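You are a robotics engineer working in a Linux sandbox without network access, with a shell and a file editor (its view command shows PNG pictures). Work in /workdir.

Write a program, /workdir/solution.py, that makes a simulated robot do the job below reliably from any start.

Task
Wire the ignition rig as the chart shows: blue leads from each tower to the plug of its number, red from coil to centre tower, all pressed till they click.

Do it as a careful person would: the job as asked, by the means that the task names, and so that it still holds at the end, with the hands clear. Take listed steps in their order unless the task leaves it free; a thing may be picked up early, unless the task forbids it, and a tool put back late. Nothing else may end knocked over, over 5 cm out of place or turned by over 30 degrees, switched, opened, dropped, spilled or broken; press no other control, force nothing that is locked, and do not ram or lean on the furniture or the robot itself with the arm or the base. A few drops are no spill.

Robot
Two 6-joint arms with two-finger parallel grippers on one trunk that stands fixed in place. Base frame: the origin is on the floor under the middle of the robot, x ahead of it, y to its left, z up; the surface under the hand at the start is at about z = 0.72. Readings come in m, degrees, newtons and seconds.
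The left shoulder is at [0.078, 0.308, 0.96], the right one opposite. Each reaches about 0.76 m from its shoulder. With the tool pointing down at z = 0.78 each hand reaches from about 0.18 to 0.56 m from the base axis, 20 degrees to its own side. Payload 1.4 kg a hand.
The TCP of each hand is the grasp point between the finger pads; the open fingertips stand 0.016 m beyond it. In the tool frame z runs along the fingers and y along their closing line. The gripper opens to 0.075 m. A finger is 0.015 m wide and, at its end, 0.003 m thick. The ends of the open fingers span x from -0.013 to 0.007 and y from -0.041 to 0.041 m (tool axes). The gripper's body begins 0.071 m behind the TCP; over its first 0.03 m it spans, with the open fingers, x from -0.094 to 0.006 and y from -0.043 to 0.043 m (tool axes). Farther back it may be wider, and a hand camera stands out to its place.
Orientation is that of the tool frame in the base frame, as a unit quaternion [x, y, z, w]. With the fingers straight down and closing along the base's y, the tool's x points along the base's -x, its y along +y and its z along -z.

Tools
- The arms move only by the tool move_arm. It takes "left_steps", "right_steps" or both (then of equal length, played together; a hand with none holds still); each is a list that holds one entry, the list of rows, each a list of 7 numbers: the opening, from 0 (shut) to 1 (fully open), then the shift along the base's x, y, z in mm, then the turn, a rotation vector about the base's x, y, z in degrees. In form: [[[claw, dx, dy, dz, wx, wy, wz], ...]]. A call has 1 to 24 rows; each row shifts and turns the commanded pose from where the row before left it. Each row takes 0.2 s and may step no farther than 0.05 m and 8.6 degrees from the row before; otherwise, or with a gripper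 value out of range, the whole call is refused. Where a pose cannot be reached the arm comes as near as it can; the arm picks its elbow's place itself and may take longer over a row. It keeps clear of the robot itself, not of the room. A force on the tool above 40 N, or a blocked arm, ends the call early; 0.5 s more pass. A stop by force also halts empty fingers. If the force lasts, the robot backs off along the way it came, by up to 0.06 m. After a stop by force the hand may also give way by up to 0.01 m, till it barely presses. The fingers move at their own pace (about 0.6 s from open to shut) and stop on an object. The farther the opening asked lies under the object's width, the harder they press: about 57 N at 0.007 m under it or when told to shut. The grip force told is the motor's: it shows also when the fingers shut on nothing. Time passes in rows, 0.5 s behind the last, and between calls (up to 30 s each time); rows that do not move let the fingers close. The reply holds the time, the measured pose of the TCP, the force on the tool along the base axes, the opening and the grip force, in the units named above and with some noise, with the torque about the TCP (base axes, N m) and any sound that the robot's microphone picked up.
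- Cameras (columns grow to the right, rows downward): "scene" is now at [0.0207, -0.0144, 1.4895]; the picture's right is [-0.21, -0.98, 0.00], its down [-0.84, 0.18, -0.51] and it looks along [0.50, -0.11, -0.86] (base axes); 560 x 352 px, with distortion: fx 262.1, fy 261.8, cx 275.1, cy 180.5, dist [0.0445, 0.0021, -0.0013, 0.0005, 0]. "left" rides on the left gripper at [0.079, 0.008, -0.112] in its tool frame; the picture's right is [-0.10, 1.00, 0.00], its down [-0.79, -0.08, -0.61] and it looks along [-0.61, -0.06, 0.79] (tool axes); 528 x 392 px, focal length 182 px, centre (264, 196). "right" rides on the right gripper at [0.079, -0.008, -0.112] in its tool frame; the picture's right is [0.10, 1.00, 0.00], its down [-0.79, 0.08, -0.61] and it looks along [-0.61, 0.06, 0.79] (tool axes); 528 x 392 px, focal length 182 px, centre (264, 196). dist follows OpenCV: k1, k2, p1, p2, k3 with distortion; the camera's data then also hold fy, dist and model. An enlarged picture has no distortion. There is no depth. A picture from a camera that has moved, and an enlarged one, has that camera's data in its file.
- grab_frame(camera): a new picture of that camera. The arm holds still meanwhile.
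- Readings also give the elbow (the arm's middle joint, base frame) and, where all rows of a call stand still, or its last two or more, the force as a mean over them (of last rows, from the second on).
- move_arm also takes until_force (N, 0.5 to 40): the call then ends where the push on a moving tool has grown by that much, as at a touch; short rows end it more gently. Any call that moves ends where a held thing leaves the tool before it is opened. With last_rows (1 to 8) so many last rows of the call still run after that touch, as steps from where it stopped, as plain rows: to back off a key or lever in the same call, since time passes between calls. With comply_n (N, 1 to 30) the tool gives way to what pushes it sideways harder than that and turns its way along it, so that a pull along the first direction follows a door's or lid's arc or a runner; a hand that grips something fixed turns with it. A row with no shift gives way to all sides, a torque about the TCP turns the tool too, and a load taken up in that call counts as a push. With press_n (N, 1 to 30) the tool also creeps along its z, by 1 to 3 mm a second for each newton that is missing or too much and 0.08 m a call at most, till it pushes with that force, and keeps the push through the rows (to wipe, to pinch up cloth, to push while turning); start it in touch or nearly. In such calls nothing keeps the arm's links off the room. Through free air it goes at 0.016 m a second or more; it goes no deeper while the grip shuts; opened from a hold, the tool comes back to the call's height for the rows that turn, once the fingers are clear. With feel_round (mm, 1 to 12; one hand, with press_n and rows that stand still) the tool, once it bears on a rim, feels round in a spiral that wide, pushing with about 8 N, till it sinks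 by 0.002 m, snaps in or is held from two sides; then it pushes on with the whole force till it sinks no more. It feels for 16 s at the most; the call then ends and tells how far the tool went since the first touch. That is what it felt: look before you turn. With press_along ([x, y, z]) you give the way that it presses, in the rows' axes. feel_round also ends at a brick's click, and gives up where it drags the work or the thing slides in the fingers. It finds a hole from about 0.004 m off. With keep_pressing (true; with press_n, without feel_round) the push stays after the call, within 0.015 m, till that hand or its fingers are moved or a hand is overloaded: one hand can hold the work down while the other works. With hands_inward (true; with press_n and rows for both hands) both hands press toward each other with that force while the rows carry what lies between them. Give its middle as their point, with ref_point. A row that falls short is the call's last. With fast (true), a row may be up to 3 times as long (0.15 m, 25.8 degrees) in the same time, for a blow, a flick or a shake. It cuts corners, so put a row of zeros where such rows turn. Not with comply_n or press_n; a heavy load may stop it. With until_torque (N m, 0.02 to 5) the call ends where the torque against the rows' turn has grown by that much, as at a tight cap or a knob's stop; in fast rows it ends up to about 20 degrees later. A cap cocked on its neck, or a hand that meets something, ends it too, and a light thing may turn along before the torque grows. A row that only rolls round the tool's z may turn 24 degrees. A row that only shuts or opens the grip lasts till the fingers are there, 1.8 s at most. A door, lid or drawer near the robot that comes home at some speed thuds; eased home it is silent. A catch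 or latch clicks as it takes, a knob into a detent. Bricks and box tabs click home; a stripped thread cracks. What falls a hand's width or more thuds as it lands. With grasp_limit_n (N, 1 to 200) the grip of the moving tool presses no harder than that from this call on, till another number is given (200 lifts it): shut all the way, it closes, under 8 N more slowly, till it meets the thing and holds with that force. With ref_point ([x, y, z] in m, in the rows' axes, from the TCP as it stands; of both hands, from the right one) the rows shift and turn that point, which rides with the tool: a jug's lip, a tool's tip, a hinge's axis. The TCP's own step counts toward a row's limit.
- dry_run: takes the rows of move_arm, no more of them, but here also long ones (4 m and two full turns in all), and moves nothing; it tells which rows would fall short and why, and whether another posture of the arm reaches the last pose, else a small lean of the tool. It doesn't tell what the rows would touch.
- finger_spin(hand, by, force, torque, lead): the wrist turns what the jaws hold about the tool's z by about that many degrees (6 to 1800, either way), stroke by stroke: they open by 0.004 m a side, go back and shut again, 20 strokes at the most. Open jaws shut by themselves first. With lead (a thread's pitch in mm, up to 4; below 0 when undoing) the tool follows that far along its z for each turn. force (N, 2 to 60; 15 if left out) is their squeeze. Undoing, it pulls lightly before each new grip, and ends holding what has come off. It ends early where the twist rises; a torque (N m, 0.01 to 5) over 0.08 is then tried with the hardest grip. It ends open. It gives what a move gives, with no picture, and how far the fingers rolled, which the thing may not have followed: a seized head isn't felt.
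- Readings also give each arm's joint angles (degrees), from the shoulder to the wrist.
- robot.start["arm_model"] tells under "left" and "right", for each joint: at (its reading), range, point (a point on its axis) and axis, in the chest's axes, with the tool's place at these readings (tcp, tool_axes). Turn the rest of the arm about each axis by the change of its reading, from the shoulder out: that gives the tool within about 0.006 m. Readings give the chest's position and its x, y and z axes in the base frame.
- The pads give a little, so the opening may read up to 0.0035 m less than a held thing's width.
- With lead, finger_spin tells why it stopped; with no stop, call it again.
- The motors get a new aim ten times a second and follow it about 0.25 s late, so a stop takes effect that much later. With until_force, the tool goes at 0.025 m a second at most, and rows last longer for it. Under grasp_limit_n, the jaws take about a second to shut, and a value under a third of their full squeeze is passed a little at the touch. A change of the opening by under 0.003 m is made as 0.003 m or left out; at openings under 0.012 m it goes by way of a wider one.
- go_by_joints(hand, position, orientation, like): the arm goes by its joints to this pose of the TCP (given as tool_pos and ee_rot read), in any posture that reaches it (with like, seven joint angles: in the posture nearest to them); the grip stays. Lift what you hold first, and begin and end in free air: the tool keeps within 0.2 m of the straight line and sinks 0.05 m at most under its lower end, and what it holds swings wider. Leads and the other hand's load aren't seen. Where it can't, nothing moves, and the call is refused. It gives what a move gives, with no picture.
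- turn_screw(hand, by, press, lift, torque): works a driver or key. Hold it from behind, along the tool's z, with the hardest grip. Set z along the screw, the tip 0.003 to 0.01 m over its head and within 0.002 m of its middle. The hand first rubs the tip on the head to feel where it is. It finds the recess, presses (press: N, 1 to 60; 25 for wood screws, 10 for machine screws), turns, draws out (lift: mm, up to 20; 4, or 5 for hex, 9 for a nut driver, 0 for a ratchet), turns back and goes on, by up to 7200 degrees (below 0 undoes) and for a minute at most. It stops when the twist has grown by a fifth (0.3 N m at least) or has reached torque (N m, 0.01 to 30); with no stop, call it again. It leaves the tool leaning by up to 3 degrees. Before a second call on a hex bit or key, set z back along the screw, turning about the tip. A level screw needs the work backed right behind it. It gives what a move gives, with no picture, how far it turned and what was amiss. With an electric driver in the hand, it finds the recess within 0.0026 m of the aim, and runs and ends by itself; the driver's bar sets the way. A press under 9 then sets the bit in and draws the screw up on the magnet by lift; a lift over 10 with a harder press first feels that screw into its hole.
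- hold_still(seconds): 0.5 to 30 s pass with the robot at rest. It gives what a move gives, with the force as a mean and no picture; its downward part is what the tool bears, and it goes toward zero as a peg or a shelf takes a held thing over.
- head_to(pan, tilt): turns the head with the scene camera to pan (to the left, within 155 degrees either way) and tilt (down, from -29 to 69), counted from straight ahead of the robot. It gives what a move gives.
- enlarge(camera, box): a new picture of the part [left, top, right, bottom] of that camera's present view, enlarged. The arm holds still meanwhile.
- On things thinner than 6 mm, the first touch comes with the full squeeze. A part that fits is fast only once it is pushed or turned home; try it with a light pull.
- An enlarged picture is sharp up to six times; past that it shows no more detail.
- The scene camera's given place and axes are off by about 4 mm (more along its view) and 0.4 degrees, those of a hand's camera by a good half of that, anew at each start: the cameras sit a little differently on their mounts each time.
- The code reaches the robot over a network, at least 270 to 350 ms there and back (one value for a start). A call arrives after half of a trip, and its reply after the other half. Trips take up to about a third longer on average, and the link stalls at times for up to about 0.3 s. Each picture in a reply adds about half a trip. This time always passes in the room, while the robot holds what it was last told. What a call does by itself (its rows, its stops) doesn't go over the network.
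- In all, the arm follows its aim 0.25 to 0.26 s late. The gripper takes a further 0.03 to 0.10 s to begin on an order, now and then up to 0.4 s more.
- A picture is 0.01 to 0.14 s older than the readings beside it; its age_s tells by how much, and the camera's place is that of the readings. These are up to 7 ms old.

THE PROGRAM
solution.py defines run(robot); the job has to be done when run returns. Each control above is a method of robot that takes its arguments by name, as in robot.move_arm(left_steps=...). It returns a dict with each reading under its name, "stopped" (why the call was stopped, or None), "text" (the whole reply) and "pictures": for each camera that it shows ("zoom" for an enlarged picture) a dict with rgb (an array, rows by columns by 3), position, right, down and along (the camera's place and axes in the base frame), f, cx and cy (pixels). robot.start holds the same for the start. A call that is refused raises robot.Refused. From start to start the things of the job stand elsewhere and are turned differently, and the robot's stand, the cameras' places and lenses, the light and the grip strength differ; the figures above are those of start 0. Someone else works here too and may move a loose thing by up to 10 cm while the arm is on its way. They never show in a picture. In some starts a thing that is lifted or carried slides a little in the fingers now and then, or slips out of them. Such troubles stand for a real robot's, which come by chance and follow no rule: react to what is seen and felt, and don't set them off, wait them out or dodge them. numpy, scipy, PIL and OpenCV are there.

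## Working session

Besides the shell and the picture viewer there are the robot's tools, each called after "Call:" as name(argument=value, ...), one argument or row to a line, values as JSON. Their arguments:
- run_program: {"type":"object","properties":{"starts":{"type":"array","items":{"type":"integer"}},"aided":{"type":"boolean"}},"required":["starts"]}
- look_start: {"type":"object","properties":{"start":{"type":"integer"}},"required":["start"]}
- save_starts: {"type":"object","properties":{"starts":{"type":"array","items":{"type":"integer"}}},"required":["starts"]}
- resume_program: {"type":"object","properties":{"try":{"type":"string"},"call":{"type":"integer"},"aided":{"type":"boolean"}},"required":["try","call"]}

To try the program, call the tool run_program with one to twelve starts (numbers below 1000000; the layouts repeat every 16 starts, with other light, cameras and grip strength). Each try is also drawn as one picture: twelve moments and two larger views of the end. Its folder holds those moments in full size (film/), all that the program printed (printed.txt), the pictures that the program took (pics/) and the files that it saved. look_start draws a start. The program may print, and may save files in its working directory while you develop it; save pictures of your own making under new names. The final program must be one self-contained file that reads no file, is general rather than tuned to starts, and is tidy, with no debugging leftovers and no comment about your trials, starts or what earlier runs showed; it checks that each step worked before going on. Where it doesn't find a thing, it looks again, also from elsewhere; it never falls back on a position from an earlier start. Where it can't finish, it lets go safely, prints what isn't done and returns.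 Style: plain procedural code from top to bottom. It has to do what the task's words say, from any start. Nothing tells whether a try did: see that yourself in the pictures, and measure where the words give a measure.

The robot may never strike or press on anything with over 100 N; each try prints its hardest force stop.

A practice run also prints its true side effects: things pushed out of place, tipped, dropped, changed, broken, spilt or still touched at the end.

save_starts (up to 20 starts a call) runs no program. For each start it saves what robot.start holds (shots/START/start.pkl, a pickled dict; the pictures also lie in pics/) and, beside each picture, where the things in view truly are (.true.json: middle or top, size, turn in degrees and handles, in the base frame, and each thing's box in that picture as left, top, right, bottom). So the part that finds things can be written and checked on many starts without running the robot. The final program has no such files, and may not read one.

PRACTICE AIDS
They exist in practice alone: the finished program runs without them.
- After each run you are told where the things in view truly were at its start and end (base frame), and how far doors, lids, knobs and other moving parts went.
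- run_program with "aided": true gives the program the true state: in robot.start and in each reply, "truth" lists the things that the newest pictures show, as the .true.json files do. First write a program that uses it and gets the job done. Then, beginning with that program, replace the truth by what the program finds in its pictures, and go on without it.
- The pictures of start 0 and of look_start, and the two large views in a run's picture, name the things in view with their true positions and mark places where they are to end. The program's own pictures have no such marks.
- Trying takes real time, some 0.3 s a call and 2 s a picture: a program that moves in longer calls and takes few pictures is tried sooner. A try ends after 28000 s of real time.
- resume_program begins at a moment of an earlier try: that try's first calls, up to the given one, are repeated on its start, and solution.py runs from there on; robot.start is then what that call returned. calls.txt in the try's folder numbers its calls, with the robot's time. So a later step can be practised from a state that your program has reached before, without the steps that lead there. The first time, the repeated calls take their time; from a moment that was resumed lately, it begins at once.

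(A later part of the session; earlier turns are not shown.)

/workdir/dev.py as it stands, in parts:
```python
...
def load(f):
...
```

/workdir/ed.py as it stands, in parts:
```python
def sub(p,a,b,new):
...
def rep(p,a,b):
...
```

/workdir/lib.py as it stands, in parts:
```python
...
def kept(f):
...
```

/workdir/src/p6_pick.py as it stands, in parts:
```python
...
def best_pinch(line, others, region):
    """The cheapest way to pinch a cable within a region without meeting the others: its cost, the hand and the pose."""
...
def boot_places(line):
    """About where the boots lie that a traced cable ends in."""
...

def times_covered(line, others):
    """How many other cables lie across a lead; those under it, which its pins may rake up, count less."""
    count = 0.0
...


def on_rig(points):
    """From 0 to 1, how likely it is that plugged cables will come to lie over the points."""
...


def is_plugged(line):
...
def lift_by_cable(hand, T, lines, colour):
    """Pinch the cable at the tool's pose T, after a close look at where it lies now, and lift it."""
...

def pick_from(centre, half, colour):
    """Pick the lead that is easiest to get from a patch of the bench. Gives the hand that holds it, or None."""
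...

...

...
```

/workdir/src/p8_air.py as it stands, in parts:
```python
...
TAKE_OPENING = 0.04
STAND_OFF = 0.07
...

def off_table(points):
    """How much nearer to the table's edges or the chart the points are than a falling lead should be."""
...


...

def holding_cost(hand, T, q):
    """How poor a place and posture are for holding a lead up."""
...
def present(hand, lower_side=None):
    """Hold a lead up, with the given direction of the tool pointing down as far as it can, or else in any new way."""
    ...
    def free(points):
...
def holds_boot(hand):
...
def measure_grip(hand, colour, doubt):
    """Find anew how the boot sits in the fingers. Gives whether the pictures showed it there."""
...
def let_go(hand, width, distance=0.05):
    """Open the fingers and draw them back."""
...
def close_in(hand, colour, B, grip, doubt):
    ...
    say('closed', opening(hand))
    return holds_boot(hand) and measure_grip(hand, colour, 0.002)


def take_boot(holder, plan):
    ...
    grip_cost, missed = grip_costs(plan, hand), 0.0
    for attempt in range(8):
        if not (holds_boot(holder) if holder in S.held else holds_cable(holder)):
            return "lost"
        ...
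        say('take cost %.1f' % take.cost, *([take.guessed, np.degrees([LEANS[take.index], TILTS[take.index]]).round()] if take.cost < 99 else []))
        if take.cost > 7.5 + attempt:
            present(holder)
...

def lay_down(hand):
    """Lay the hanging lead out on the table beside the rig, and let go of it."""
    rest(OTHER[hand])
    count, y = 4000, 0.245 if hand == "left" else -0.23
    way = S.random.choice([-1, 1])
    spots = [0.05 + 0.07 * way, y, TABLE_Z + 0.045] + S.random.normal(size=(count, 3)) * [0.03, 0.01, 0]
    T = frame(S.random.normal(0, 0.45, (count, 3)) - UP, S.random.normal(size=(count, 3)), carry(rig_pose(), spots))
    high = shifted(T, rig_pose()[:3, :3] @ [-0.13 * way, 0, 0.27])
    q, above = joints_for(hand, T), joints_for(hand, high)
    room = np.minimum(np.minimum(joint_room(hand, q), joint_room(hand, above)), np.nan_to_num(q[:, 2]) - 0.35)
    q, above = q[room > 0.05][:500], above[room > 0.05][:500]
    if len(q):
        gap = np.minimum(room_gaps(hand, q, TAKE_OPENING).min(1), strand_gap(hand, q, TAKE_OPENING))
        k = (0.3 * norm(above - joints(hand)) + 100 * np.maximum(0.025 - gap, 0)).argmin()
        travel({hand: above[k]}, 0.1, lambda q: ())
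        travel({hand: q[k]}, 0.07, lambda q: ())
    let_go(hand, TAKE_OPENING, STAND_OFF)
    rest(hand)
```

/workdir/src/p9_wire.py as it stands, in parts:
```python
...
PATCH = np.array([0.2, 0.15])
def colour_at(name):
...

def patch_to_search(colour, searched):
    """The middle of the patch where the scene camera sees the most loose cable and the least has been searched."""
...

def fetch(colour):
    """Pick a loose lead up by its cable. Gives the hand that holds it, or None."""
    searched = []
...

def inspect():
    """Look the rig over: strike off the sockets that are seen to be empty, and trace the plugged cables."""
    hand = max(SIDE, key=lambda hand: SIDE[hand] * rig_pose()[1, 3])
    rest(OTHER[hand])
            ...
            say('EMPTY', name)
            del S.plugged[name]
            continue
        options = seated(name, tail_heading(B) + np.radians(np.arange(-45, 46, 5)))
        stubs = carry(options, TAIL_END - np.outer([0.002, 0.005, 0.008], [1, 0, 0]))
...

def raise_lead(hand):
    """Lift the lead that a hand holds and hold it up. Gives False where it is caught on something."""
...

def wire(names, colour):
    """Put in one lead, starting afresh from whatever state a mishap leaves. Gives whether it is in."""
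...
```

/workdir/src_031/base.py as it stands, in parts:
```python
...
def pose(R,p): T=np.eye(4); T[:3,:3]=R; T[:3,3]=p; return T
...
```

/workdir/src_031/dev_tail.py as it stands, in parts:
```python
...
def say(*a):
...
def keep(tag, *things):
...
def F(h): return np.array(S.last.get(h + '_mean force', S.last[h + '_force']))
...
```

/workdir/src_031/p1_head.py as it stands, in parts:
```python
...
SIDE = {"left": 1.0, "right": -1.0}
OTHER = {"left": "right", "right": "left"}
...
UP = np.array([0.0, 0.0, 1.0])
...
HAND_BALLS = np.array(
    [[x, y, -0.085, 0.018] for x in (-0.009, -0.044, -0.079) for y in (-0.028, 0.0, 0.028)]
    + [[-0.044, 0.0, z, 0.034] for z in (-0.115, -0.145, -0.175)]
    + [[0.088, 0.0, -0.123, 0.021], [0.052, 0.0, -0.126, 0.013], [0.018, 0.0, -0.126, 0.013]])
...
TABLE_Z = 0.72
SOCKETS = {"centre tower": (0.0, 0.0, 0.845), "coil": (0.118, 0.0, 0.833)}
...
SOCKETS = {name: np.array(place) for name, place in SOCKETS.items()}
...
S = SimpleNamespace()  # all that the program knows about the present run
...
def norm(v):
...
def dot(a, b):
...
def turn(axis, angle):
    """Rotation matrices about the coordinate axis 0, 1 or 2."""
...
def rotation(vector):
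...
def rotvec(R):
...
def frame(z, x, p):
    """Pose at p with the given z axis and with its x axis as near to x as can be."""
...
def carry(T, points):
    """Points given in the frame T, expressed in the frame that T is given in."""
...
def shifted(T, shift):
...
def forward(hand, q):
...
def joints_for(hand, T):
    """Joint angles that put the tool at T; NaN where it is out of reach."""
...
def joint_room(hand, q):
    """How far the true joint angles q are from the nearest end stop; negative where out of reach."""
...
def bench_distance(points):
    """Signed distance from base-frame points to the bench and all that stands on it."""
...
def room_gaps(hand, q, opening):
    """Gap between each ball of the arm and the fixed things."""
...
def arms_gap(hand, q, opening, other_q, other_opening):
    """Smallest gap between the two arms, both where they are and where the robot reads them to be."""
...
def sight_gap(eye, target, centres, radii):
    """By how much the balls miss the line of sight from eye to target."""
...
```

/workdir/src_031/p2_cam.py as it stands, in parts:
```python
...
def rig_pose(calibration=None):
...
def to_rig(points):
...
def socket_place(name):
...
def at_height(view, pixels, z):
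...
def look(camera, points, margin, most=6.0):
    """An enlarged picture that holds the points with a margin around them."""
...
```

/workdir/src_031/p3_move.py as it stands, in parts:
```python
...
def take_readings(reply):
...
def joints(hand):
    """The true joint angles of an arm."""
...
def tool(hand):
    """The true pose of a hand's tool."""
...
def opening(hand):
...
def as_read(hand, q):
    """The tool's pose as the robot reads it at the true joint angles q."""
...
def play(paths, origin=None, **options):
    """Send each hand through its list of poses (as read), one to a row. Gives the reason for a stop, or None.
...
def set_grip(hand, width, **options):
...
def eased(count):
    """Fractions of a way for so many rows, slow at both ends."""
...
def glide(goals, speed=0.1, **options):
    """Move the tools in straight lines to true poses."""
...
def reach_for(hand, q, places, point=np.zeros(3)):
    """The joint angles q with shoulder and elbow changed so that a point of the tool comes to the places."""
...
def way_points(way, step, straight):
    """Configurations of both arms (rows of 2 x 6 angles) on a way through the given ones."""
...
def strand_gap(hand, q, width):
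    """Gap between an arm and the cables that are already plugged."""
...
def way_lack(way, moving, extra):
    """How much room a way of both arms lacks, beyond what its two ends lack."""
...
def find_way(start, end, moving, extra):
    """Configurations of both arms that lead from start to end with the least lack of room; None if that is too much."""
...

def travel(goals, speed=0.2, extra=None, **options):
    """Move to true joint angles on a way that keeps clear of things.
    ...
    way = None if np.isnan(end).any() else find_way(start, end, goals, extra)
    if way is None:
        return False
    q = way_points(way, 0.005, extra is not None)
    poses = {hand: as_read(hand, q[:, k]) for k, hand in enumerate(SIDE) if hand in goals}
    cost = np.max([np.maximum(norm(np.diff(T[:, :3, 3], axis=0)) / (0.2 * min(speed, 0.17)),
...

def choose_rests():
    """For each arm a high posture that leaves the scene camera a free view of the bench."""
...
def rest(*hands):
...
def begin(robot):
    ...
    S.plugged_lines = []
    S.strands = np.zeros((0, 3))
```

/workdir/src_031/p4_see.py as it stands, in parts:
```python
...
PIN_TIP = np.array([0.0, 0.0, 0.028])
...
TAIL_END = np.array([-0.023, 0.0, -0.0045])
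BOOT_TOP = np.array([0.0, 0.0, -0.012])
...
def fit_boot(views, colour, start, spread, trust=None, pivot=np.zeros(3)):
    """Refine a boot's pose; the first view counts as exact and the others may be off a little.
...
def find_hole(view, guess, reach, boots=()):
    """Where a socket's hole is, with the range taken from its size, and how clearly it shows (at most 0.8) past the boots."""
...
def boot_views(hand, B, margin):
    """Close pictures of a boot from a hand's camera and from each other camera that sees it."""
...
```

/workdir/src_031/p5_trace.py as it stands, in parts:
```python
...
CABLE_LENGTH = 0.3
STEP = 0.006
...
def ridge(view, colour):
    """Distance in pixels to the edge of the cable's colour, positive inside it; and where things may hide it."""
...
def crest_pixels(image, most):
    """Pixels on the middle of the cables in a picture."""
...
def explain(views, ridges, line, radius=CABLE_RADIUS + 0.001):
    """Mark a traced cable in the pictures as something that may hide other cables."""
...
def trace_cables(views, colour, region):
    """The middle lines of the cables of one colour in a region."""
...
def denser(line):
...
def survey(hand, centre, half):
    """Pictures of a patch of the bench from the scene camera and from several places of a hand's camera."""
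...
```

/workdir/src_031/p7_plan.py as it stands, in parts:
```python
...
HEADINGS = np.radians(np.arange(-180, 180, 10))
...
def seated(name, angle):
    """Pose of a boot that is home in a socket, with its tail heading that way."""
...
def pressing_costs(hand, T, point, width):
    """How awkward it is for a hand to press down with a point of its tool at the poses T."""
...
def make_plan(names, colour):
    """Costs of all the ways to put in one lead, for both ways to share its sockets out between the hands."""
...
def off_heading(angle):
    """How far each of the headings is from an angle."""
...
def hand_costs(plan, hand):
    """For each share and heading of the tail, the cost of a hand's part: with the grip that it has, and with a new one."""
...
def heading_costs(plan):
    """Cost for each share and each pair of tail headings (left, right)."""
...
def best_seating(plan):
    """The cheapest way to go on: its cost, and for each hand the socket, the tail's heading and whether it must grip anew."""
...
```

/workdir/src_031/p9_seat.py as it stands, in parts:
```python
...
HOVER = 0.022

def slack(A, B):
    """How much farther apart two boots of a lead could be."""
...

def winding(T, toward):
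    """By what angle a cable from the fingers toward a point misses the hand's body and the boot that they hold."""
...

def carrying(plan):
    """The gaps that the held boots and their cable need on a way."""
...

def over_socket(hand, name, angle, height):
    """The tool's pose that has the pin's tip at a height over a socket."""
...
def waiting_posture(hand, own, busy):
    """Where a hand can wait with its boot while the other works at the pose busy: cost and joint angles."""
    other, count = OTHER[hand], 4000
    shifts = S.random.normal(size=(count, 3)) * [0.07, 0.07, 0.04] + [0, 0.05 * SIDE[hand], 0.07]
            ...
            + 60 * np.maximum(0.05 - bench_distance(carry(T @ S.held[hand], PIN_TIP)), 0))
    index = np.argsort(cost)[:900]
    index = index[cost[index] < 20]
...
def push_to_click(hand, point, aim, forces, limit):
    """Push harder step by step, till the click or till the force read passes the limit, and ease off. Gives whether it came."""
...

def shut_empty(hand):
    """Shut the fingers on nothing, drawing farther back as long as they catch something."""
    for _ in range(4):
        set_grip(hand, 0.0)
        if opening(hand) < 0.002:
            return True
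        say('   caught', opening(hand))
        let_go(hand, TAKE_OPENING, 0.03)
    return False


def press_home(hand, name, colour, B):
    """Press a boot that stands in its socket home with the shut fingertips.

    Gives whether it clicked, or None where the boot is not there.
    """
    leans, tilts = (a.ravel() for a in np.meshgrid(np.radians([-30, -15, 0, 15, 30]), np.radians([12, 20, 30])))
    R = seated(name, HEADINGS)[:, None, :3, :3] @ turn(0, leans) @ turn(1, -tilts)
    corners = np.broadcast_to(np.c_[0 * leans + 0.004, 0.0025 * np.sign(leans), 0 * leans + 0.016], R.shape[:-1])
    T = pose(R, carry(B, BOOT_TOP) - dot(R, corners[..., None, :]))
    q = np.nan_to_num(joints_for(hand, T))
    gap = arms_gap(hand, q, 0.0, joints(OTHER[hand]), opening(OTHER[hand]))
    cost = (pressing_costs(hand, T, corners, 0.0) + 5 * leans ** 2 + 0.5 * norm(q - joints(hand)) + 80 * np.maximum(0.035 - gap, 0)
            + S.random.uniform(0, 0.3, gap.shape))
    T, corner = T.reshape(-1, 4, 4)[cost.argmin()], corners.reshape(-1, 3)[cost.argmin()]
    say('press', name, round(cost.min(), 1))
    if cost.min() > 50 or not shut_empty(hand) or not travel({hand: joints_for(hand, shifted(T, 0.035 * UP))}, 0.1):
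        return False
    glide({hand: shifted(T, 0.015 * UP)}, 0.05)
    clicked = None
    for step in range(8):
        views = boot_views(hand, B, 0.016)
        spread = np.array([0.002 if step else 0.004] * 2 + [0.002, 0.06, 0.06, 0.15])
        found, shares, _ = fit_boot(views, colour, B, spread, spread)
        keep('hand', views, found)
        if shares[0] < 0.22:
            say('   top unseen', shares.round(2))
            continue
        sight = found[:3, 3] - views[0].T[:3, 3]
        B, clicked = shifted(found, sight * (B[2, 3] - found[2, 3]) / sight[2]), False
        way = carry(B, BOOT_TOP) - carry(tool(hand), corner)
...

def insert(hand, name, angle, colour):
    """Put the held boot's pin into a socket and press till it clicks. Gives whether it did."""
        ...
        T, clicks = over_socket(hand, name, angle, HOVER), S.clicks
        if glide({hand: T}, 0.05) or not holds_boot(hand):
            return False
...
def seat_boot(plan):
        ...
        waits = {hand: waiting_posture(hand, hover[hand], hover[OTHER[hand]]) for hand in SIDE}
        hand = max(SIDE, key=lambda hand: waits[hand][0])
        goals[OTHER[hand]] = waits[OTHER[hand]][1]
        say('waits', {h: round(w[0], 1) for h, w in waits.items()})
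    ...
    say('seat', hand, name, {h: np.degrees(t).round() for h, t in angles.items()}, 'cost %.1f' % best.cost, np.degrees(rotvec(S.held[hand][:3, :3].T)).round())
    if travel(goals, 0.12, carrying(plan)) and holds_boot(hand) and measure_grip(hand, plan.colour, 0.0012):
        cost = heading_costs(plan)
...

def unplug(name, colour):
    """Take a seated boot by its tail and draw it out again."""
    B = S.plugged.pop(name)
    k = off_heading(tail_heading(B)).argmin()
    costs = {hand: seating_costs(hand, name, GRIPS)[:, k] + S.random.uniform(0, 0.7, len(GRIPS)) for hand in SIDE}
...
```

View /workdir/v/a.png

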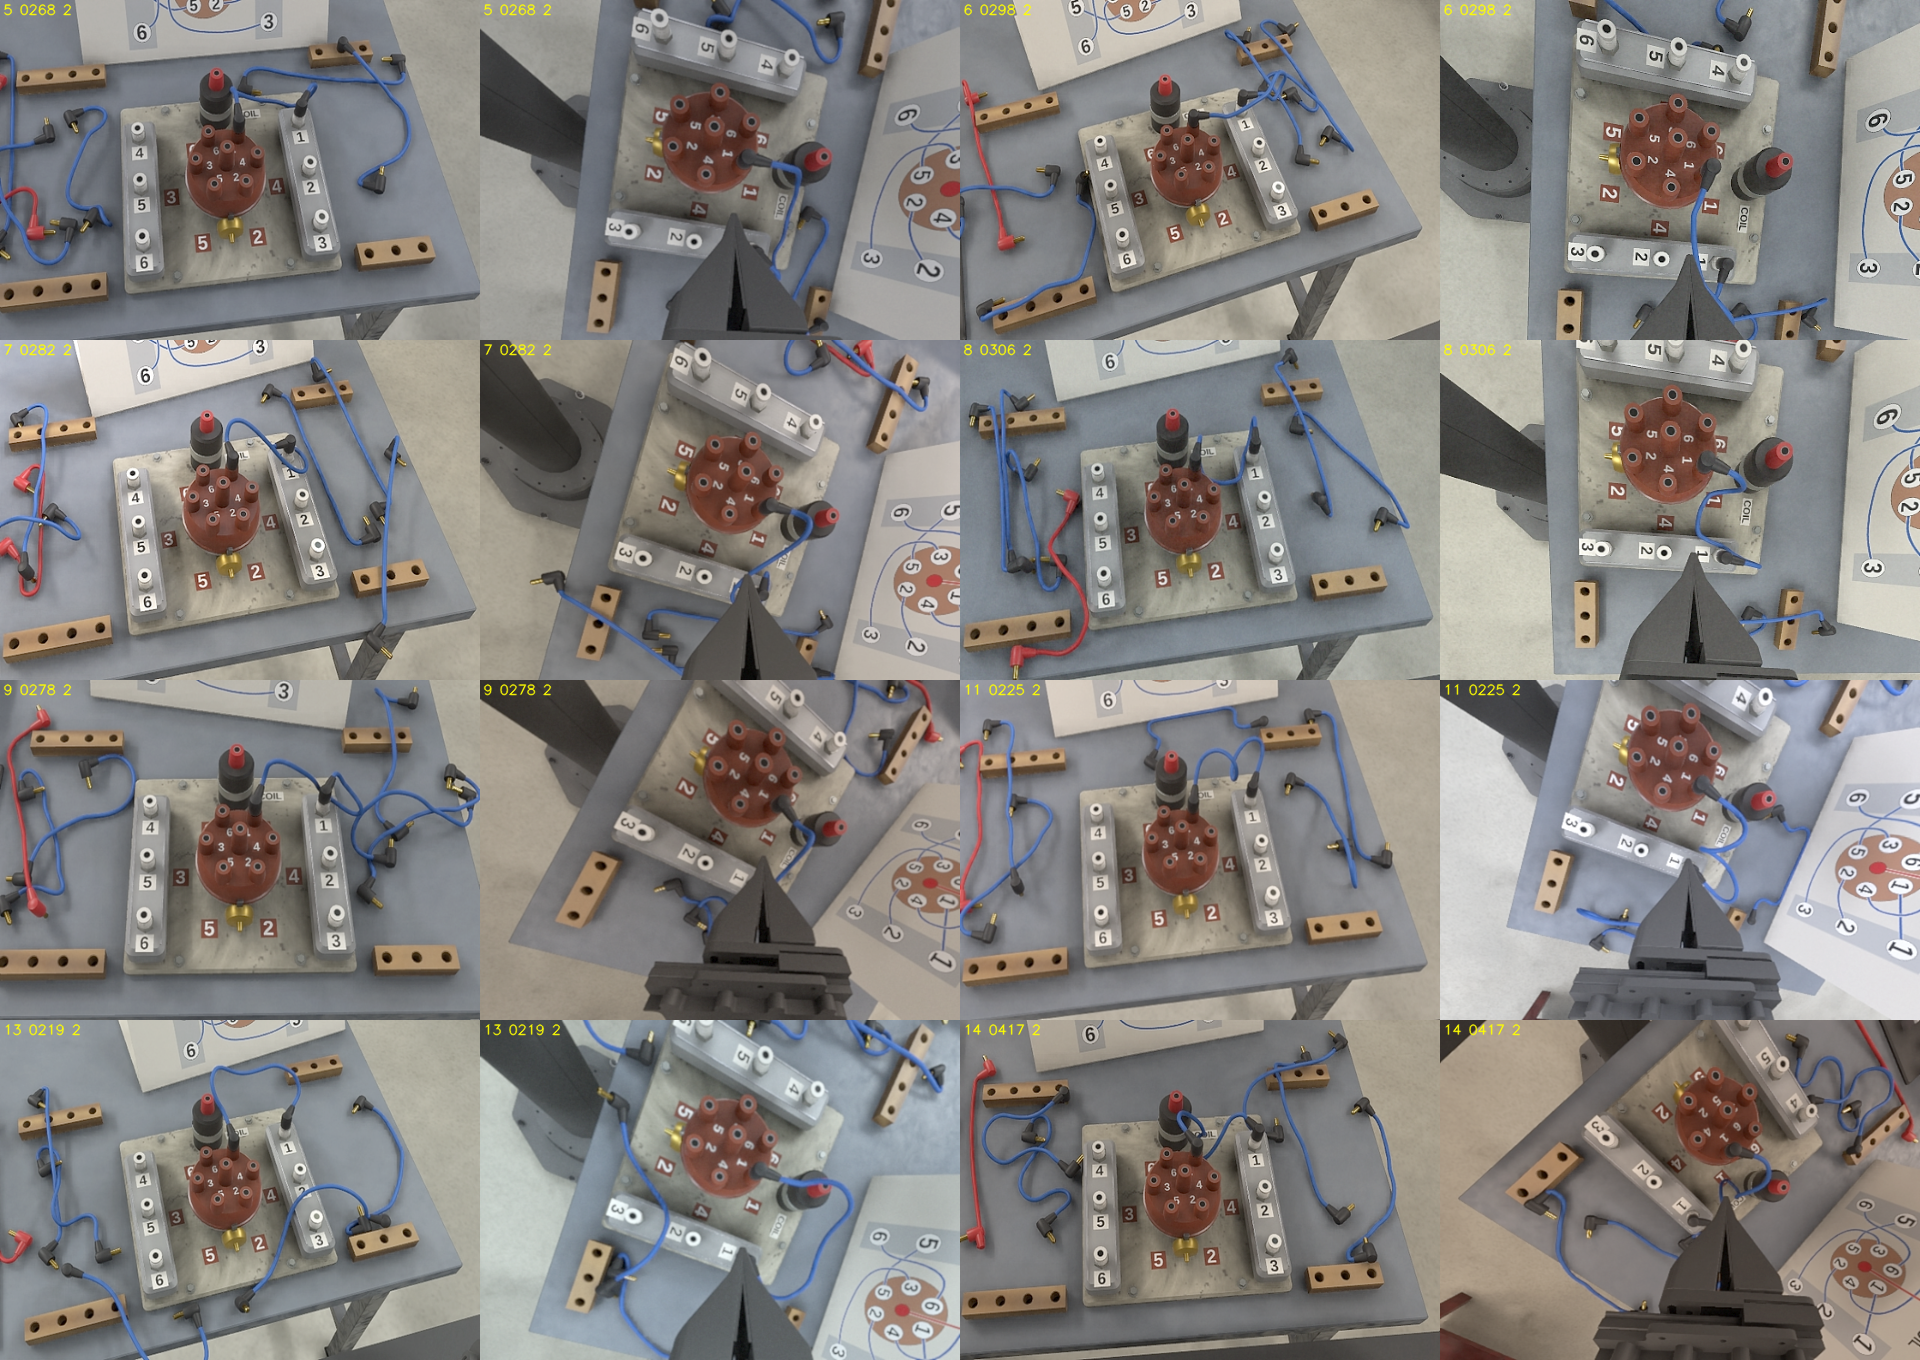

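```bash
cd /workdir && cat > ed32.py <<'E'
from ed import *
# ---- moving: remember the trail
sub('src/p3_move.py','    q = way_points(way, 0.005, extra is not None)\n','def choose_rests','''    S.trail = (way_points(way, 0.005, extra is not None), list(goals))
    return run_along(*S.trail, speed)


def run_along(q, hands, speed):
    """Move the hands through densely spaced configurations. Gives whether they got to the end."""
    poses = {hand: as_read(hand, q[:, k]) for k, hand in enumerate(SIDE) if hand in hands}
    cost = np.max([np.maximum(norm(np.diff(T[:, :3, 3], axis=0)) / (0.2 * min(speed, 0.17)),
                              norm(rotvec(T[1:, :3, :3] @ np.swapaxes(T[:-1, :3, :3], -1, -2))) / min(0.1, 0.8 * speed))
                   for T in poses.values()], 0)
    cost = np.r_[0, np.cumsum(cost)]
    rows = np.minimum(np.searchsorted(cost, eased(int(cost[-1]) + 2) * cost[-1] - 1e-9), len(q) - 1)
    return not play({hand: T[rows] for hand, T in poses.items()})


def retrace():
    """Go back along the last way, which frees whatever was caught on it."""
    q, hands = S.trail
    reached = norm(q - [joints(hand) for hand in SIDE]).sum(1).argmin()
    say('retrace', reached, len(q))
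    return run_along(q[max(reached, 1)::-1], hands, 0.1)


''')
rep('src/p3_move.py','def travel(goals, speed=0.2, extra=None, **options):','def travel(goals, speed=0.2, extra=None):')
rep('src/p3_move.py','''    if way is None:
        return False
''','''    if way is None:
        S.trail = (np.array([start, start]), list(goals))
        return False
''')
rep('src/p3_move.py','    S.strands = np.zeros((0, 3))','    S.strands = S.loose = np.zeros((0, 3))\n    S.moved_aside = 0')

# ---- picking
sub('src/p6_pick.py','def times_covered','def on_rig','''def covers(other, line):
    """From 0 to 1, how surely another cable lies across a lead; one under it, which its pins may rake up, counts less."""
    apart, to_boots = denser(other)[:, None] - line, denser(other)[:, None] - boot_places(line)
    crossing = norm(apart[..., :2]) < 0.005
    return max(0.2 + 0.8 * (apart[crossing][:, 2].max() > 0.003) if crossing.any() else 0,
               0.7 * ((norm(to_boots[..., :2]) < 0.022) & (to_boots[..., 2] > 0.002)).any())


''')
sub('src/p6_pick.py','def pick_from',None,'''def pick_options(found, colour, region):
    """The ways to pick a loose lead of a colour, or one of the other colour that lies on such a lead."""
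    lines = [(kind, line) for kind in found for line in found[kind]]
    loose = np.array([len(line) > (10 if kind == "blue" else 22) and not is_plugged(line) for kind, line in lines])
    wanted = loose & [kind == colour for kind, _ in lines]
    cover = np.array([[other is not line and covers(other, line) for _, other in lines] for _, line in lines], float)
    urge = np.array([on_rig(line).max() for _, line in lines]) * loose
    options = []
    for k, (kind, line) in enumerate(lines):
        frees = wanted & (cover[:, k] > 0.5)
        if wanted[k] or (loose[k] and (frees.any() or urge[k] > 0.9)):
            cost, hand, T = best_pinch(line, [other for _, other in lines if other is not line], region)
            cost += (4.5 * cover[k].sum() + 12 * max(0.27 - STEP * len(line), 0) - 2.5 * max(urge[k], (urge * frees).max())
                     + (kind != colour) * (2 + 1.5 * S.moved_aside))
            if cost < 50:
                options.append(SimpleNamespace(cost=cost, hand=hand, pose=T, colour=kind, line=line))
    return options


def pick_from(centre, half, colour):
    """Pick the lead that is easiest to get from a patch of the bench. Gives the pick, or None."""
    looker = min(SIDE, key=lambda hand: norm(centre[:2] - [0.06, 0.3 * SIDE[hand]]))
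    views = survey(looker, centre, half)

    def in_patch(points):
        return (np.abs(points[..., :2] - centre[:2]) < half + 0.03).all(-1) & (points[..., 2] > TABLE_Z) & (points[..., 2] < 0.9)

    found = {kind: trace_cables(views, kind, in_patch) for kind in ("blue", "red")}
    options = pick_options(found, colour, in_patch) if found[colour] else []
    keep('pick', views, found, options)
    say('options', [(o.colour[0], round(o.cost, 1)) for o in options])
    if not options:
        return None
    pick = min(options, key=lambda option: option.cost)
    S.loose = S.loose[cKDTree(pick.line[:, :2]).query(S.loose[:, :2])[0] > 0.012]
    rest(OTHER[pick.hand])
    return pick if lift_by_cable(pick.hand, pick.pose, found[pick.colour], pick.colour) else None
''')

# ---- hoisting and laying down
sub('src/p8_air.py','def off_table','def holding_cost','''def well_inside(points):
    """The nearest places that are far enough from the table's edges and the chart for a lead to fall there."""
    return carry(rig_pose(), np.clip(to_rig(points), [-0.03, -0.18, 0], [0.11, 0.28, 9]))


def off_table(points):
    return norm(points - well_inside(points))


def draw_to(hand, goal, speed):
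    """Bring a hand that holds a lead to about a place, as straight as the arm allows."""
    now = joints(hand)
    q = now + S.random.normal(0, 0.4, (300, 6)) * [0, 0, 0, 1, 0.5, 0.5] - (goal - tool(hand)[:3, 3])[2] * np.array([0, 1.2, 0.3, 0, 0, 0])
    q = reach_for(hand, q, goal + S.random.normal(0, 0.025, (300, 3)))
    cost = (10 * norm(forward(hand, q)[:, :3, 3] - goal) + 0.3 * norm(q - now)
            + 20 * np.maximum(0.15 - np.minimum(joint_room(hand, q), q[:, 2] - 0.35), 0)
            + 50 * np.maximum(0.04 - room_gaps(hand, q, 0.0).min(-1), 0))
    return travel({hand: q[cost.argmin()]}, speed, lambda q: ())


def hoist(hand):
    """Draw a held lead up until it hangs free. Gives False, and puts it back, where it is caught on something."""
    rest(OTHER[hand])
    pops, start = S.pops, tool(hand)[:3, 3]
    if (draw_to(hand, well_inside(np.r_[start[:2], 1.1]), 0.07) or not S.last["stopped"]) and S.pops == pops:
        return True
    S.missed.append(start)
    retrace()
    return False


''')
sub('src/p8_air.py','def lay_down',None,'''def lay_down(hand):
    """Lay the hanging lead out on the table beside the rig, where the fewest cables are, and let go of it."""
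    rest(OTHER[hand])
    count = 8000
    way = S.random.choice([-1, 1], (count, 1)) * rig_pose()[:3, 0]
    y = np.where(S.random.random(count) < 0.5, S.random.uniform(0.22, 0.3, count), S.random.uniform(-0.25, -0.22, count))
    middle = carry(rig_pose(), np.c_[S.random.normal(0.05, 0.015, count), y, 0 * y + TABLE_Z + 0.045])
    T = frame(S.random.normal(0, 0.45, (count, 3)) - UP, S.random.normal(size=(count, 3)), middle + 0.08 * way)
    high = shifted(T, 0.25 * UP - 0.13 * way)
    q, above = joints_for(hand, T), joints_for(hand, high)
    room = np.minimum(np.minimum(joint_room(hand, q), joint_room(hand, above)), np.nan_to_num(q[:, 2]) - 0.35)
    index = np.flatnonzero(room > 0.05)[:600]
    if len(index):
        q, above = q[index], above[index]
        gap = np.minimum(room_gaps(hand, q, TAKE_OPENING).min(1), strand_gap(hand, q, TAKE_OPENING))
        apart = to_rig(np.vstack([S.loose, S.strands]))[:, :2] - to_rig(middle[index])[:, None, :2]
        crowd = np.exp(-dot(apart / [0.15, 0.05], apart / [0.15, 0.05])).sum(1)
        k = (0.3 * norm(above - joints(hand)) + 100 * np.maximum(0.025 - gap, 0) + 2 * crowd / (crowd.max() + 10)).argmin()
        say('lay down', to_rig(middle[index[k]]).round(2), crowd[k].round(), crowd.max().round())
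        draw_to(hand, np.r_[high[index[k], :2, 3], tool(hand)[2, 3]], 0.1)
        travel({hand: above[k]}, 0.1, lambda q: ())
        travel({hand: q[k]}, 0.07, lambda q: ())
    let_go(hand, TAKE_OPENING, STAND_OFF)
    rest(hand)
''')
rep('src/p8_air.py','take.cost > 7.5 + attempt','take.cost > (6.0 if take.guessed else 4.0) + 0.8 * attempt')
rep('src/p8_air.py','for attempt in range(8):\n        if not (holds','for attempt in range(10):\n        if not (holds')

# ---- seating
sub('src/p9_seat.py','def slack','def winding','')
sub('src/p9_seat.py','def carrying','def over_socket','''def cable_gaps(tools, boots):
    """What the cable between two boots has to spare: in its length, and in keeping off the tools that hold them."""
    ends = [carry(B, TAIL_END - [0.03, 0, 0]) for B in boots]
    gaps = [CABLE_LENGTH - 0.1 - norm(ends[0] - ends[1])]
    for T, end in zip(tools, ends[::-1]):
        gaps.append(0.04 * (winding(T, end) - 0.7))
        gaps.append(0.5 * (sight_gap(*ends, carry(T, HAND_BALLS[:, :3]), HAND_BALLS[:, 3]) - 0.015 - 0.3 * gaps[0]))
    return gaps


def carrying(plan):
    """The gaps that the held boots and their cable need on a way."""
    def gaps(q):
        tools = [forward(hand, q[hand]) for hand in S.held]
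        boots = [T @ held for T, held in zip(tools, S.held.values())]
        return ([bench_distance(carry(B, PIN_TIP)) - 0.025 for B in boots]
                + cable_gaps(tools, boots + [S.plugged[name] for name in plan.names if name in S.plugged]))
    return gaps


def strained():
    """Whether the cable pulls hard on the hands that hold its boots."""
    forces = [np.array(S.last[hand + "_force"]) for hand in S.held]
    return norm(forces[0] - forces[1]) > 28 if len(forces) == 2 else any(norm(force) > 18 for force in forces)


''')
sub('src/p9_seat.py','    other, count = OTHER[hand], 4000','    index = np.argsort(cost)[:900]','''    other, count = OTHER[hand], 6000
    shifts = S.random.normal(size=(count, 3)) * [0.08, 0.08, 0.05] + [0, 0.05 * SIDE[hand], 0.07]
    turns = S.random.normal(0, 0.45, (count, 3))
    T = pose(rotation(turns) @ own[:3, :3], own[:3, 3] + shifts)
    q, low = joints_for(hand, T), shifted(busy, -HOVER * UP)
    spare, *clear = cable_gaps([T, low], [T @ S.held[hand], low @ S.held[other]])
    cost = (2 * norm(shifts) + 0.4 * norm(turns) + 60 * np.maximum(0.025 - spare, 0) + 12 * np.maximum(spare - 0.05, 0)
            + 60 * np.maximum(0.012 - np.array(clear), 0).sum(0)
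            + 20 * np.maximum(0.12 - np.minimum(joint_room(hand, q), np.nan_to_num(q[:, 2]) - 0.35), 0)
            + 60 * np.maximum(0.05 - bench_distance(carry(T @ S.held[hand], PIN_TIP)), 0))
''')
sub('src/p9_seat.py','def shut_empty','def insert','''def shut_empty(hand):
    """Shut the fingers on nothing, drawing farther back as long as they catch something. They stay open otherwise."""
    for _ in range(2):
        if opening(hand) > 0.002:
            set_grip(hand, 0.0)
        if opening(hand) < 0.002:
            return True
        say('   caught', opening(hand))
        let_go(hand, TAKE_OPENING, 0.03)
    return False


def pressing_pose(hand, name, B):
    """The best way to set a corner of the shut fingertips on a boot's top: its cost, the tool's pose and the corner."""
    leans, tilts = (a.ravel() for a in np.meshgrid(np.radians([-30, -15, 0, 15, 30]), np.radians([12, 20, 30])))
    R = seated(name, HEADINGS)[:, None, :3, :3] @ turn(0, leans) @ turn(1, -tilts)
    corners = np.broadcast_to(np.c_[0 * leans + 0.004, 0.0025 * np.sign(leans), 0 * leans + 0.016], R.shape[:-1])
    T = pose(R, carry(B, BOOT_TOP) - dot(R, corners[..., None, :]))
    q = np.nan_to_num(joints_for(hand, T))
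    gap = arms_gap(hand, q, 0.0, joints(OTHER[hand]), opening(OTHER[hand]))
    cost = (pressing_costs(hand, T, corners, 0.0) + 5 * leans ** 2 + 0.5 * norm(q - joints(hand)) + 80 * np.maximum(0.035 - gap, 0)
            + S.random.uniform(0, 0.3, gap.shape))
    return cost.min(), T.reshape(-1, 4, 4)[cost.argmin()], corners.reshape(-1, 3)[cost.argmin()]


def press_home(hand, name, colour, B):
    """Press a boot that stands in its socket home with the shut fingertips.

    Gives whether it clicked, or None where the boot is not there.
    """
    cost, T, corner = pressing_pose(hand, name, B)
    say('press', name, round(cost, 1))
    shut_empty(hand)
    if cost > 50 or not travel({hand: joints_for(hand, shifted(T, 0.035 * UP))}, 0.1) or not shut_empty(hand):
        return False
    glide({hand: shifted(T, 0.015 * UP)}, 0.05)
    clicked = False
    for step in range(8):
        views = boot_views(hand, B, 0.016)
        spread = np.array([0.002 if step else 0.004] * 2 + [0.002, 0.06, 0.06, 0.15])
        found, shares, _ = fit_boot(views, colour, B, spread, spread)
        keep('hand', views, found)
        if shares.max() < 0.4 and max(find_hole(view, socket_place(name), 0.007)[1] for view in views) > 0.38:
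            say('   top gone', shares.round(2))
            clicked = None
            break
        if shares[0] > 0.17:
            sight = found[:3, 3] - views[0].T[:3, 3]
            B = shifted(found, sight * (B[2, 3] - found[2, 3]) / sight[2])
        way = carry(B, BOOT_TOP) - carry(tool(hand), corner)
        say('   top', shares.round(2), (-way * 1000).round(1))
        if way[2] > -0.009 and norm(way[:2]) < 0.002 + 0.0004 * step:
            path = inched(hand, corner, np.outer(eased(4), way - 0.004 * UP))
            clicked = not play({hand: path}) and push_to_click(hand, corner, path[-1], (6, 11, 16, 20, 24, 27, 30, 33, 36), 37)
            break
        if inch(hand, corner, way + max(-way[2] - 0.008, 0.005) * UP):
            break
    glide({hand: shifted(T, 0.035 * UP)}, 0.06)
    return clicked


''')
rep('src/p9_seat.py','if glide({hand: T}, 0.05) or not holds_boot(hand):','if glide({hand: T}, 0.05) or not holds_boot(hand) or strained():')
rep('src/p9_seat.py','''        hand = max(SIDE, key=lambda hand: waits[hand][0])
''','''        awkward = {hand: hand_costs(plan, hand)[0, best.index[0], way] for hand, way in zip(SIDE, best.index[1:])}
        hand = max(SIDE, key=lambda hand: waits[hand][0] + 0.4 * awkward[hand])
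''')
sub('src/p9_seat.py','    if travel(goals, 0.12, carrying(plan)) and holds','def unplug','''    arrived = travel(goals, 0.12, carrying(plan))
    caught = bool(S.last["stopped"]) or strained()
    if arrived and not caught and holds_boot(hand) and measure_grip(hand, plan.colour, 0.0012):
        cost = heading_costs(plan)
        if cost[best.index] > cost.min() + 2 or hand in best_seating(plan).anew:
            return
        if insert(hand, name, angles[hand], plan.colour):
            S.plugged[name] = seated(name, angles[hand])
            rest(hand)
            return
    say('seat failed', arrived, caught, [F(h).round() for h in S.held])
    plan.failed[name] += 3 + 5 * (off_heading(angles[hand]) < 0.4)
    if hand not in S.held:
        rest(hand)
    elif (caught or strained()) and (not retrace() or strained()):
        let_go(hand, TAKE_OPENING, STAND_OFF)


''')
rep('src/p9_seat.py','''    B = S.plugged.pop(name)
''','''    B, pops = S.plugged.pop(name), S.pops
''')
rep('src/p9_seat.py','''            measure_grip(hand, colour, 0.002)
            return
''','''            S.pops = max(pops, S.pops - 1)
            measure_grip(hand, colour, 0.002)
            return
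''')

# ---- the job
sub('src/p9_wire.py','def patch_to_search','def inspect','''def loose_cable(view, colour):
    """The places on the bench where a scene picture shows cable of a colour that is not plugged."""
    image = ridge(view, colour)
    for line in S.plugged_lines:
        explain([view], [image], line, 0.008)
    seen = at_height(view, crest_pixels(image, 2000), TABLE_Z + 0.01)
    return seen[bench_distance(seen) > -0.04]


def patch_to_search(plan, searched):
    """The middle of the patch with the most loose cable, above all where the next lead will lie, and the least searched."""
    rest(*SIDE)
    view = look("scene", carry(rig_pose(), [[x, y, TABLE_Z] for x in (-0.2, 0.35) for y in (-0.4, 0.45)]), 0.0)
    seen = {colour: loose_cable(view, colour) for colour in ("blue", "red")}
    S.loose = np.vstack(list(seen.values()))
    places = to_rig(seen[plan.colour])[:, :2]
    weight = 1 + 3 * on_rig(seen[plan.colour]) * (len(S.plugged) < 6) + (places[:, 1] * SOCKETS[plan.names[1]][1] > 0)
    centres = np.array([(x, y) for x in np.arange(-0.04, 0.2, 0.03) for y in np.arange(-0.26, 0.29, 0.03)])
    amount = np.exp(-(((places - centres[:, None]) / (0.8 * PATCH)) ** 4).sum(-1)) @ weight + 30 * np.abs(centres[:, 1])
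    for place in searched:
        amount = amount * (1 - 0.5 * np.exp(-(norm(centres - to_rig(place)[:2]) / 0.15) ** 2))
    return carry(rig_pose(), np.r_[centres[amount.argmax()], TABLE_Z + 0.005])


def fetch(plan):
    """Pick a loose lead up by its cable, moving aside what lies on it. Gives the hand that holds it, or None."""
    searched = []
    for _ in range(8):
        searched.append(patch_to_search(plan, searched))
        pick = pick_from(searched[-1], PATCH, plan.colour)
        say('pick', to_rig(searched[-1]), pick and (pick.hand, pick.colour))
        if pick and pick.colour == plan.colour:
            return pick.hand
        if pick:
            S.moved_aside += 1
            searched.pop()
            if hoist(pick.hand):
                lay_down(pick.hand)
            else:
                let_go(pick.hand, TAKE_OPENING)
    return None


''')
rep('src/p9_wire.py','''            del S.plugged[name]
''','''            del S.plugged[name]
            S.pops = max(S.pops - 1, 0)
''')
sub('src/p9_wire.py','def raise_lead','def wire(','''def press_loose():
    """After a pop that nothing explains, press the plugged boots again till the loose one has clicked."""
    for name, B in list(S.plugged.items())[::-1]:
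        if S.pops > 0:
            hand = min(SIDE, key=lambda hand: pressing_pose(hand, name, B)[0])
            rest(OTHER[hand])
            clicked = press_home(hand, name, colour_at(name), B)
            if clicked is None:
                del S.plugged[name]
            S.pops -= clicked is not False
    S.pops = 0


def raise_lead(hand):
    """Lift the lead that a hand holds and hold it up. Gives False where it is caught on something."""
    if not hoist(hand):
        return False
    present(hand, -S.held[hand][:3, 0] if hand in S.held else np.zeros(3))
    return True


''')
rep('src/p9_wire.py','fetch(colour)\n            if holder','fetch(plan)\n            if holder')
rep('src/p9_wire.py','''            inspect()
''','''            inspect()
            press_loose()
''')
E
python3 ed32.py && grep -n "hoist\|slack(\|times_covered" src/p*.py && python3 -c "import lib" && echo ok
```

```text
src/p8_air.py:45:def hoist(hand):
src/p9_wire.py:50:            if hoist(pick.hand):
src/p9_wire.py:94:    if not hoist(hand):
ok
```

```bash
cd /workdir && cat > t57.py <<'E'
from lib import *
import lib
r=sys.argv[1]
for s in sys.argv[2:]:
    for f in sorted(glob.glob(f'runs/{r}_start{s}/ck_*.pkl')):
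        d,more=pickle.load(open(f,'rb'))
        if len(d['held'])!=2: continue
        take_readings(d['last']); vars(S).update(d)
        plan=make_plan(more['names'],'blue'); best=best_seating(plan)
        if best.anew: continue
        share,angles=best.sockets,best.angles
        t0=time.time()
        hover = {hand: over_socket(hand, share[hand], angles[hand], HOVER) for hand in S.held}
        waits = {hand: waiting_posture(hand, hover[hand], hover[OTHER[hand]]) for hand in SIDE}
        awkward = {hand: hand_costs(plan, hand)[0, best.index[0], way] for hand, way in zip(SIDE, best.index[1:])}
        hand = max(SIDE, key=lambda hand: waits[hand][0] + 0.4 * awkward[hand])
        goals={OTHER[hand]:waits[OTHER[hand]][1],hand:joints_for(hand, shifted(hover[hand], 0.015 * UP))}
        start = np.array([joints(h) for h in SIDE]); end=np.array([goals[h] for h in SIDE])
        t1=time.time()
        way=find_way(start,end,goals,carrying(plan))
        g=carrying(plan)(dict(zip(SIDE,end[:,None])))
        lack=way_lack(way,goals,carrying(plan)) if way else -1
        print(s,f[-8:-4],hand,{h:round(float(w[0]),1) for h,w in waits.items()},[round(float(a),1) for a in awkward.values()],'end',(np.array(g)[2:,0]*1000).round(),'lack %.3f'%lack,'t %.1f %.1f'%(t1-t0,time.time()-t1))
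E
python3 t57.py 031 2 5 6 7 8 9 10 11 12 13 14 15
```

```text
2 0130 left {'left': 0.3, 'right': 0.3} [0.3, 0.0] end [70. 28. 26. 23. 27.] lack 0.000 t 0.3 0.0
5 0176 right {'left': 0.2, 'right': 0.4} [0.4, 1.1] end [72. 23. 25. 11. 17.] lack 0.000 t 0.3 0.4
6 0191 left {'left': 0.5, 'right': 0.3} [2.5, 0.7] end [41. 21. 28.  4. 14.] lack 0.020 t 0.3 4.6
6 0377 left {'left': 0.3, 'right': 0.3} [3.2, 1.4] end [48.  7. 14. 11. 29.] lack -1.000 t 0.3 5.7
7 0199 left {'left': 1.2, 'right': 0.2} [1.8, 0.2] end [25.  8. 10. 21. 28.] lack 0.000 t 0.3 0.4
8 0127 right {'left': 0.5, 'right': 0.4} [0.3, 1.2] end [56. 32. 23. 13. 16.] lack 0.000 t 0.2 0.0
8 0139 right {'left': 0.4, 'right': 0.4} [0.7, 1.1] end [46. 37. 25.  5. 22.] lack 0.000 t 0.2 0.5
8 0140 right {'left': 0.3, 'right': 0.4} [0.7, 1.1] end [82. 26. 20. 10. 12.] lack 0.000 t 0.3 0.0
8 0158 right {'left': 0.4, 'right': 0.4} [0.7, 1.0] end [66. 18. 22. 12. 10.] lack 0.000 t 0.3 0.3
8 0195 right {'left': 0.2, 'right': 0.3} [0.5, 1.0] end [57. 18. 20. 36. 29.] lack 0.000 t 0.3 0.0
8 0407 left {'left': 0.9, 'right': 0.3} [0.8, 0.2] end [56. 10. 16. 30. 29.] lack 0.000 t 0.3 0.4
9 0216 left {'left': 0.2, 'right': 0.3} [1.3, 0.6] end [21. 23. 26. 28. 29.] lack 0.009 t 0.3 3.8
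10 0171 left {'left': 0.2, 'right': 0.2} [0.7, 0.5] end [30. 18. 29. 19. 21.] lack 0.000 t 0.3 0.0
11 0142 left {'left': 0.4, 'right': 0.2} [0.5, 0.0] end [54. 32. 27. 20. 22.] lack 0.000 t 0.3 0.3
11 0383 right {'left': 0.1, 'right': 0.4} [0.5, 4.0] end [74. 18. 21.  5. 21.] lack 0.000 t 0.3 0.7
12 0142 right {'left': 0.2, 'right': 0.4} [0.4, 4.0] end [60. 25. 27.  6. 20.] lack 0.000 t 0.3 0.0
12 0437 left {'left': 0.3, 'right': 0.2} [0.6, 0.0] end [23. 22. 29. 14. 30.] lack 0.000 t 0.3 0.0
13 0135 left {'left': 0.1, 'right': 0.4} [3.4, 0.5] end [28. 21. 31. 24. 28.] lack 0.000 t 0.3 0.0
14 0136 right {'left': 0.3, 'right': 0.4} [0.9, 1.5] end [68. 37. 20.  6. 15.] lack 0.000 t 0.3 0.3
14 0148 right {'left': 0.2, 'right': 0.4} [0.6, 1.5] end [67. 38. 21.  9. 15.] lack 0.000 t 0.3 0.0
14 0333 left {'left': 1.2, 'right': 0.2} [0.8, 0.2] end [53. 24. 18. 19. 21.] lack 0.000 t 0.3 0.0
15 0153 right {'left': 0.3, 'right': 0.3} [0.8, 0.9] end [61. 34. 28. 26. 30.] lack 0.003 t 0.3 3.0
15 0169 left {'left': 0.3, 'right': 0.4} [0.8, 0.8] end [49. 28. 30. 15. 30.] lack 0.000 t 0.3 0.0
15 0349 right {'left': 0.2, 'right': 0.4} [0.4, 4.2] end [68. 22. 27.  9. 24.] lack 0.000 t 0.3 0.3
```

```bash
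cd /workdir && cat > t58.py <<'E'
from lib import *
r=sys.argv[1]
for s in sys.argv[2:]:
    for f in sorted(glob.glob(f'runs/{r}_start{s}/keep_*_pick.pkl')):
        n=int(f[-13:-9]); S.moved_aside=0; V,found,_=kept(f)
        t=time.time()
        O=pick_options(found,'blue',lambda p:np.ones(p.shape[:-1],bool))
        L=found['blue']+found['red']
        print(s,n,[(o.colour[0],6*len(o.line),round(float(o.cost),1),round(float(sum(covers(l,o.line) for l in L if l is not o.line)),1)) for o in sorted(O,key=lambda o:o.cost)][:4],'%.1f'%(time.time()-t))
E
python3 t58.py 031 2 5 6 7 9 10 11 12 15
```

```text
2 66 [('b', 294, 0.1, 0.0), ('b', 300, 3.2, 0.7), ('b', 276, 4.6, 1.0), ('r', 312, 5.4, 0.7)] 0.1
2 206 [('b', 312, 5.4, 1.2), ('b', 264, 7.8, 1.7), ('b', 294, 9.1, 2.0)] 0.1
2 244 [('b', 306, 0.7, 0.7), ('b', 114, 4.8, 1.0), ('b', 312, 6.6, 2.0)] 0.1
2 316 [('b', 312, 2.2, 1.0), ('b', 312, 3.0, 1.2), ('b', 78, 5.2, 0.4), ('b', 198, 7.0, 0.9)] 0.3
2 351 [('b', 312, 1.1, 0.6), ('b', 108, 6.0, 0.7), ('b', 312, 6.5, 2.0), ('b', 312, 8.3, 2.4)] 0.3
5 60 [('b', 312, 2.4, 0.9), ('b', 282, 2.8, 1.0), ('b', 288, 3.9, 1.0)] 0.1
5 279 [('b', 264, -0.2, 0.0), ('b', 300, 1.8, 0.4), ('b', 270, 5.4, 1.2)] 0.1
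6 61 [('b', 288, 1.0, 0.2), ('b', 294, 4.7, 1.0), ('b', 258, 6.4, 1.2)] 0.1
6 103 [('b', 294, -2.4, 0.0), ('b', 312, 0.2, 0.0), ('b', 294, 1.5, 0.7)] 0.1
6 309 [('b', 300, -1.6, 0.0), ('b', 300, 1.3, 0.2)] 0.1
7 67 [('b', 300, -0.5, 0.2), ('b', 300, 3.1, 1.0), ('b', 312, 5.6, 1.2)] 0.1
7 105 [('b', 312, -0.6, 0.4), ('b', 210, 5.9, 1.1), ('b', 312, 6.5, 1.4)] 0.1
7 293 [('b', 306, 2.8, 0.7), ('b', 312, 4.6, 1.0), ('b', 312, 4.9, 1.2)] 0.1
9 57 [('b', 312, 4.1, 0.9), ('b', 258, 5.9, 1.2), ('b', 234, 10.3, 2.0)] 0.1
9 95 [('b', 270, -1.5, 0.2), ('r', 198, 2.9, 0.0), ('b', 288, 3.2, 0.7), ('b', 300, 4.6, 1.0)] 0.1
9 136 [('b', 294, -1.5, 0.2), ('b', 294, -0.4, 0.2), ('r', 276, 5.2, 0.7), ('b', 294, 12.2, 2.7)] 0.1
9 289 [('b', 258, 5.5, 1.0), ('b', 156, 5.9, 0.7), ('b', 294, 8.0, 1.7), ('b', 216, 12.2, 2.6)] 0.1
9 325 [('b', 312, 0.4, 0.0), ('b', 132, 0.8, 0.2), ('b', 240, 5.1, 1.0), ('b', 120, 6.1, 0.7)] 0.1
10 62 [('b', 234, -1.9, 0.0), ('b', 300, 0.7, 0.7), ('b', 198, 1.6, 0.7)] 0.1
10 101 [('r', 138, 6.4, 0.7), ('b', 294, 9.1, 2.0), ('b', 264, 9.1, 1.6), ('b', 288, 9.8, 1.9)] 0.1
10 248 [('b', 300, 2.0, 0.4), ('b', 300, 4.7, 1.0), ('b', 186, 12.2, 2.4), ('b', 90, 12.6, 2.1)] 0.1
10 322 [('b', 312, 3.9, 0.9), ('b', 312, 5.2, 1.2), ('b', 162, 6.9, 1.0), ('b', 66, 11.6, 1.2)] 0.1
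11 70 [('b', 294, -1.8, 0.0), ('b', 306, 0.0, 0.0), ('b', 126, 2.6, 0.0)] 0.1
11 236 [('b', 300, 1.0, 0.2), ('b', 288, 4.5, 1.0)] 0.1
11 304 [('b', 312, -0.9, 0.2), ('b', 288, 0.0, 0.0), ('b', 300, 2.7, 1.0)] 0.1
12 65 [('b', 294, -0.2, 0.4), ('b', 306, 9.0, 2.0), ('b', 306, 9.2, 2.0)] 0.1
15 62 [('b', 282, -2.5, 0.0), ('b', 246, 3.5, 0.7), ('b', 246, 4.8, 1.0), ('b', 72, 8.2, 0.2)] 0.1
15 240 [('b', 300, 0.0, 0.0), ('b', 288, 0.0, 0.0)] 0.1
```

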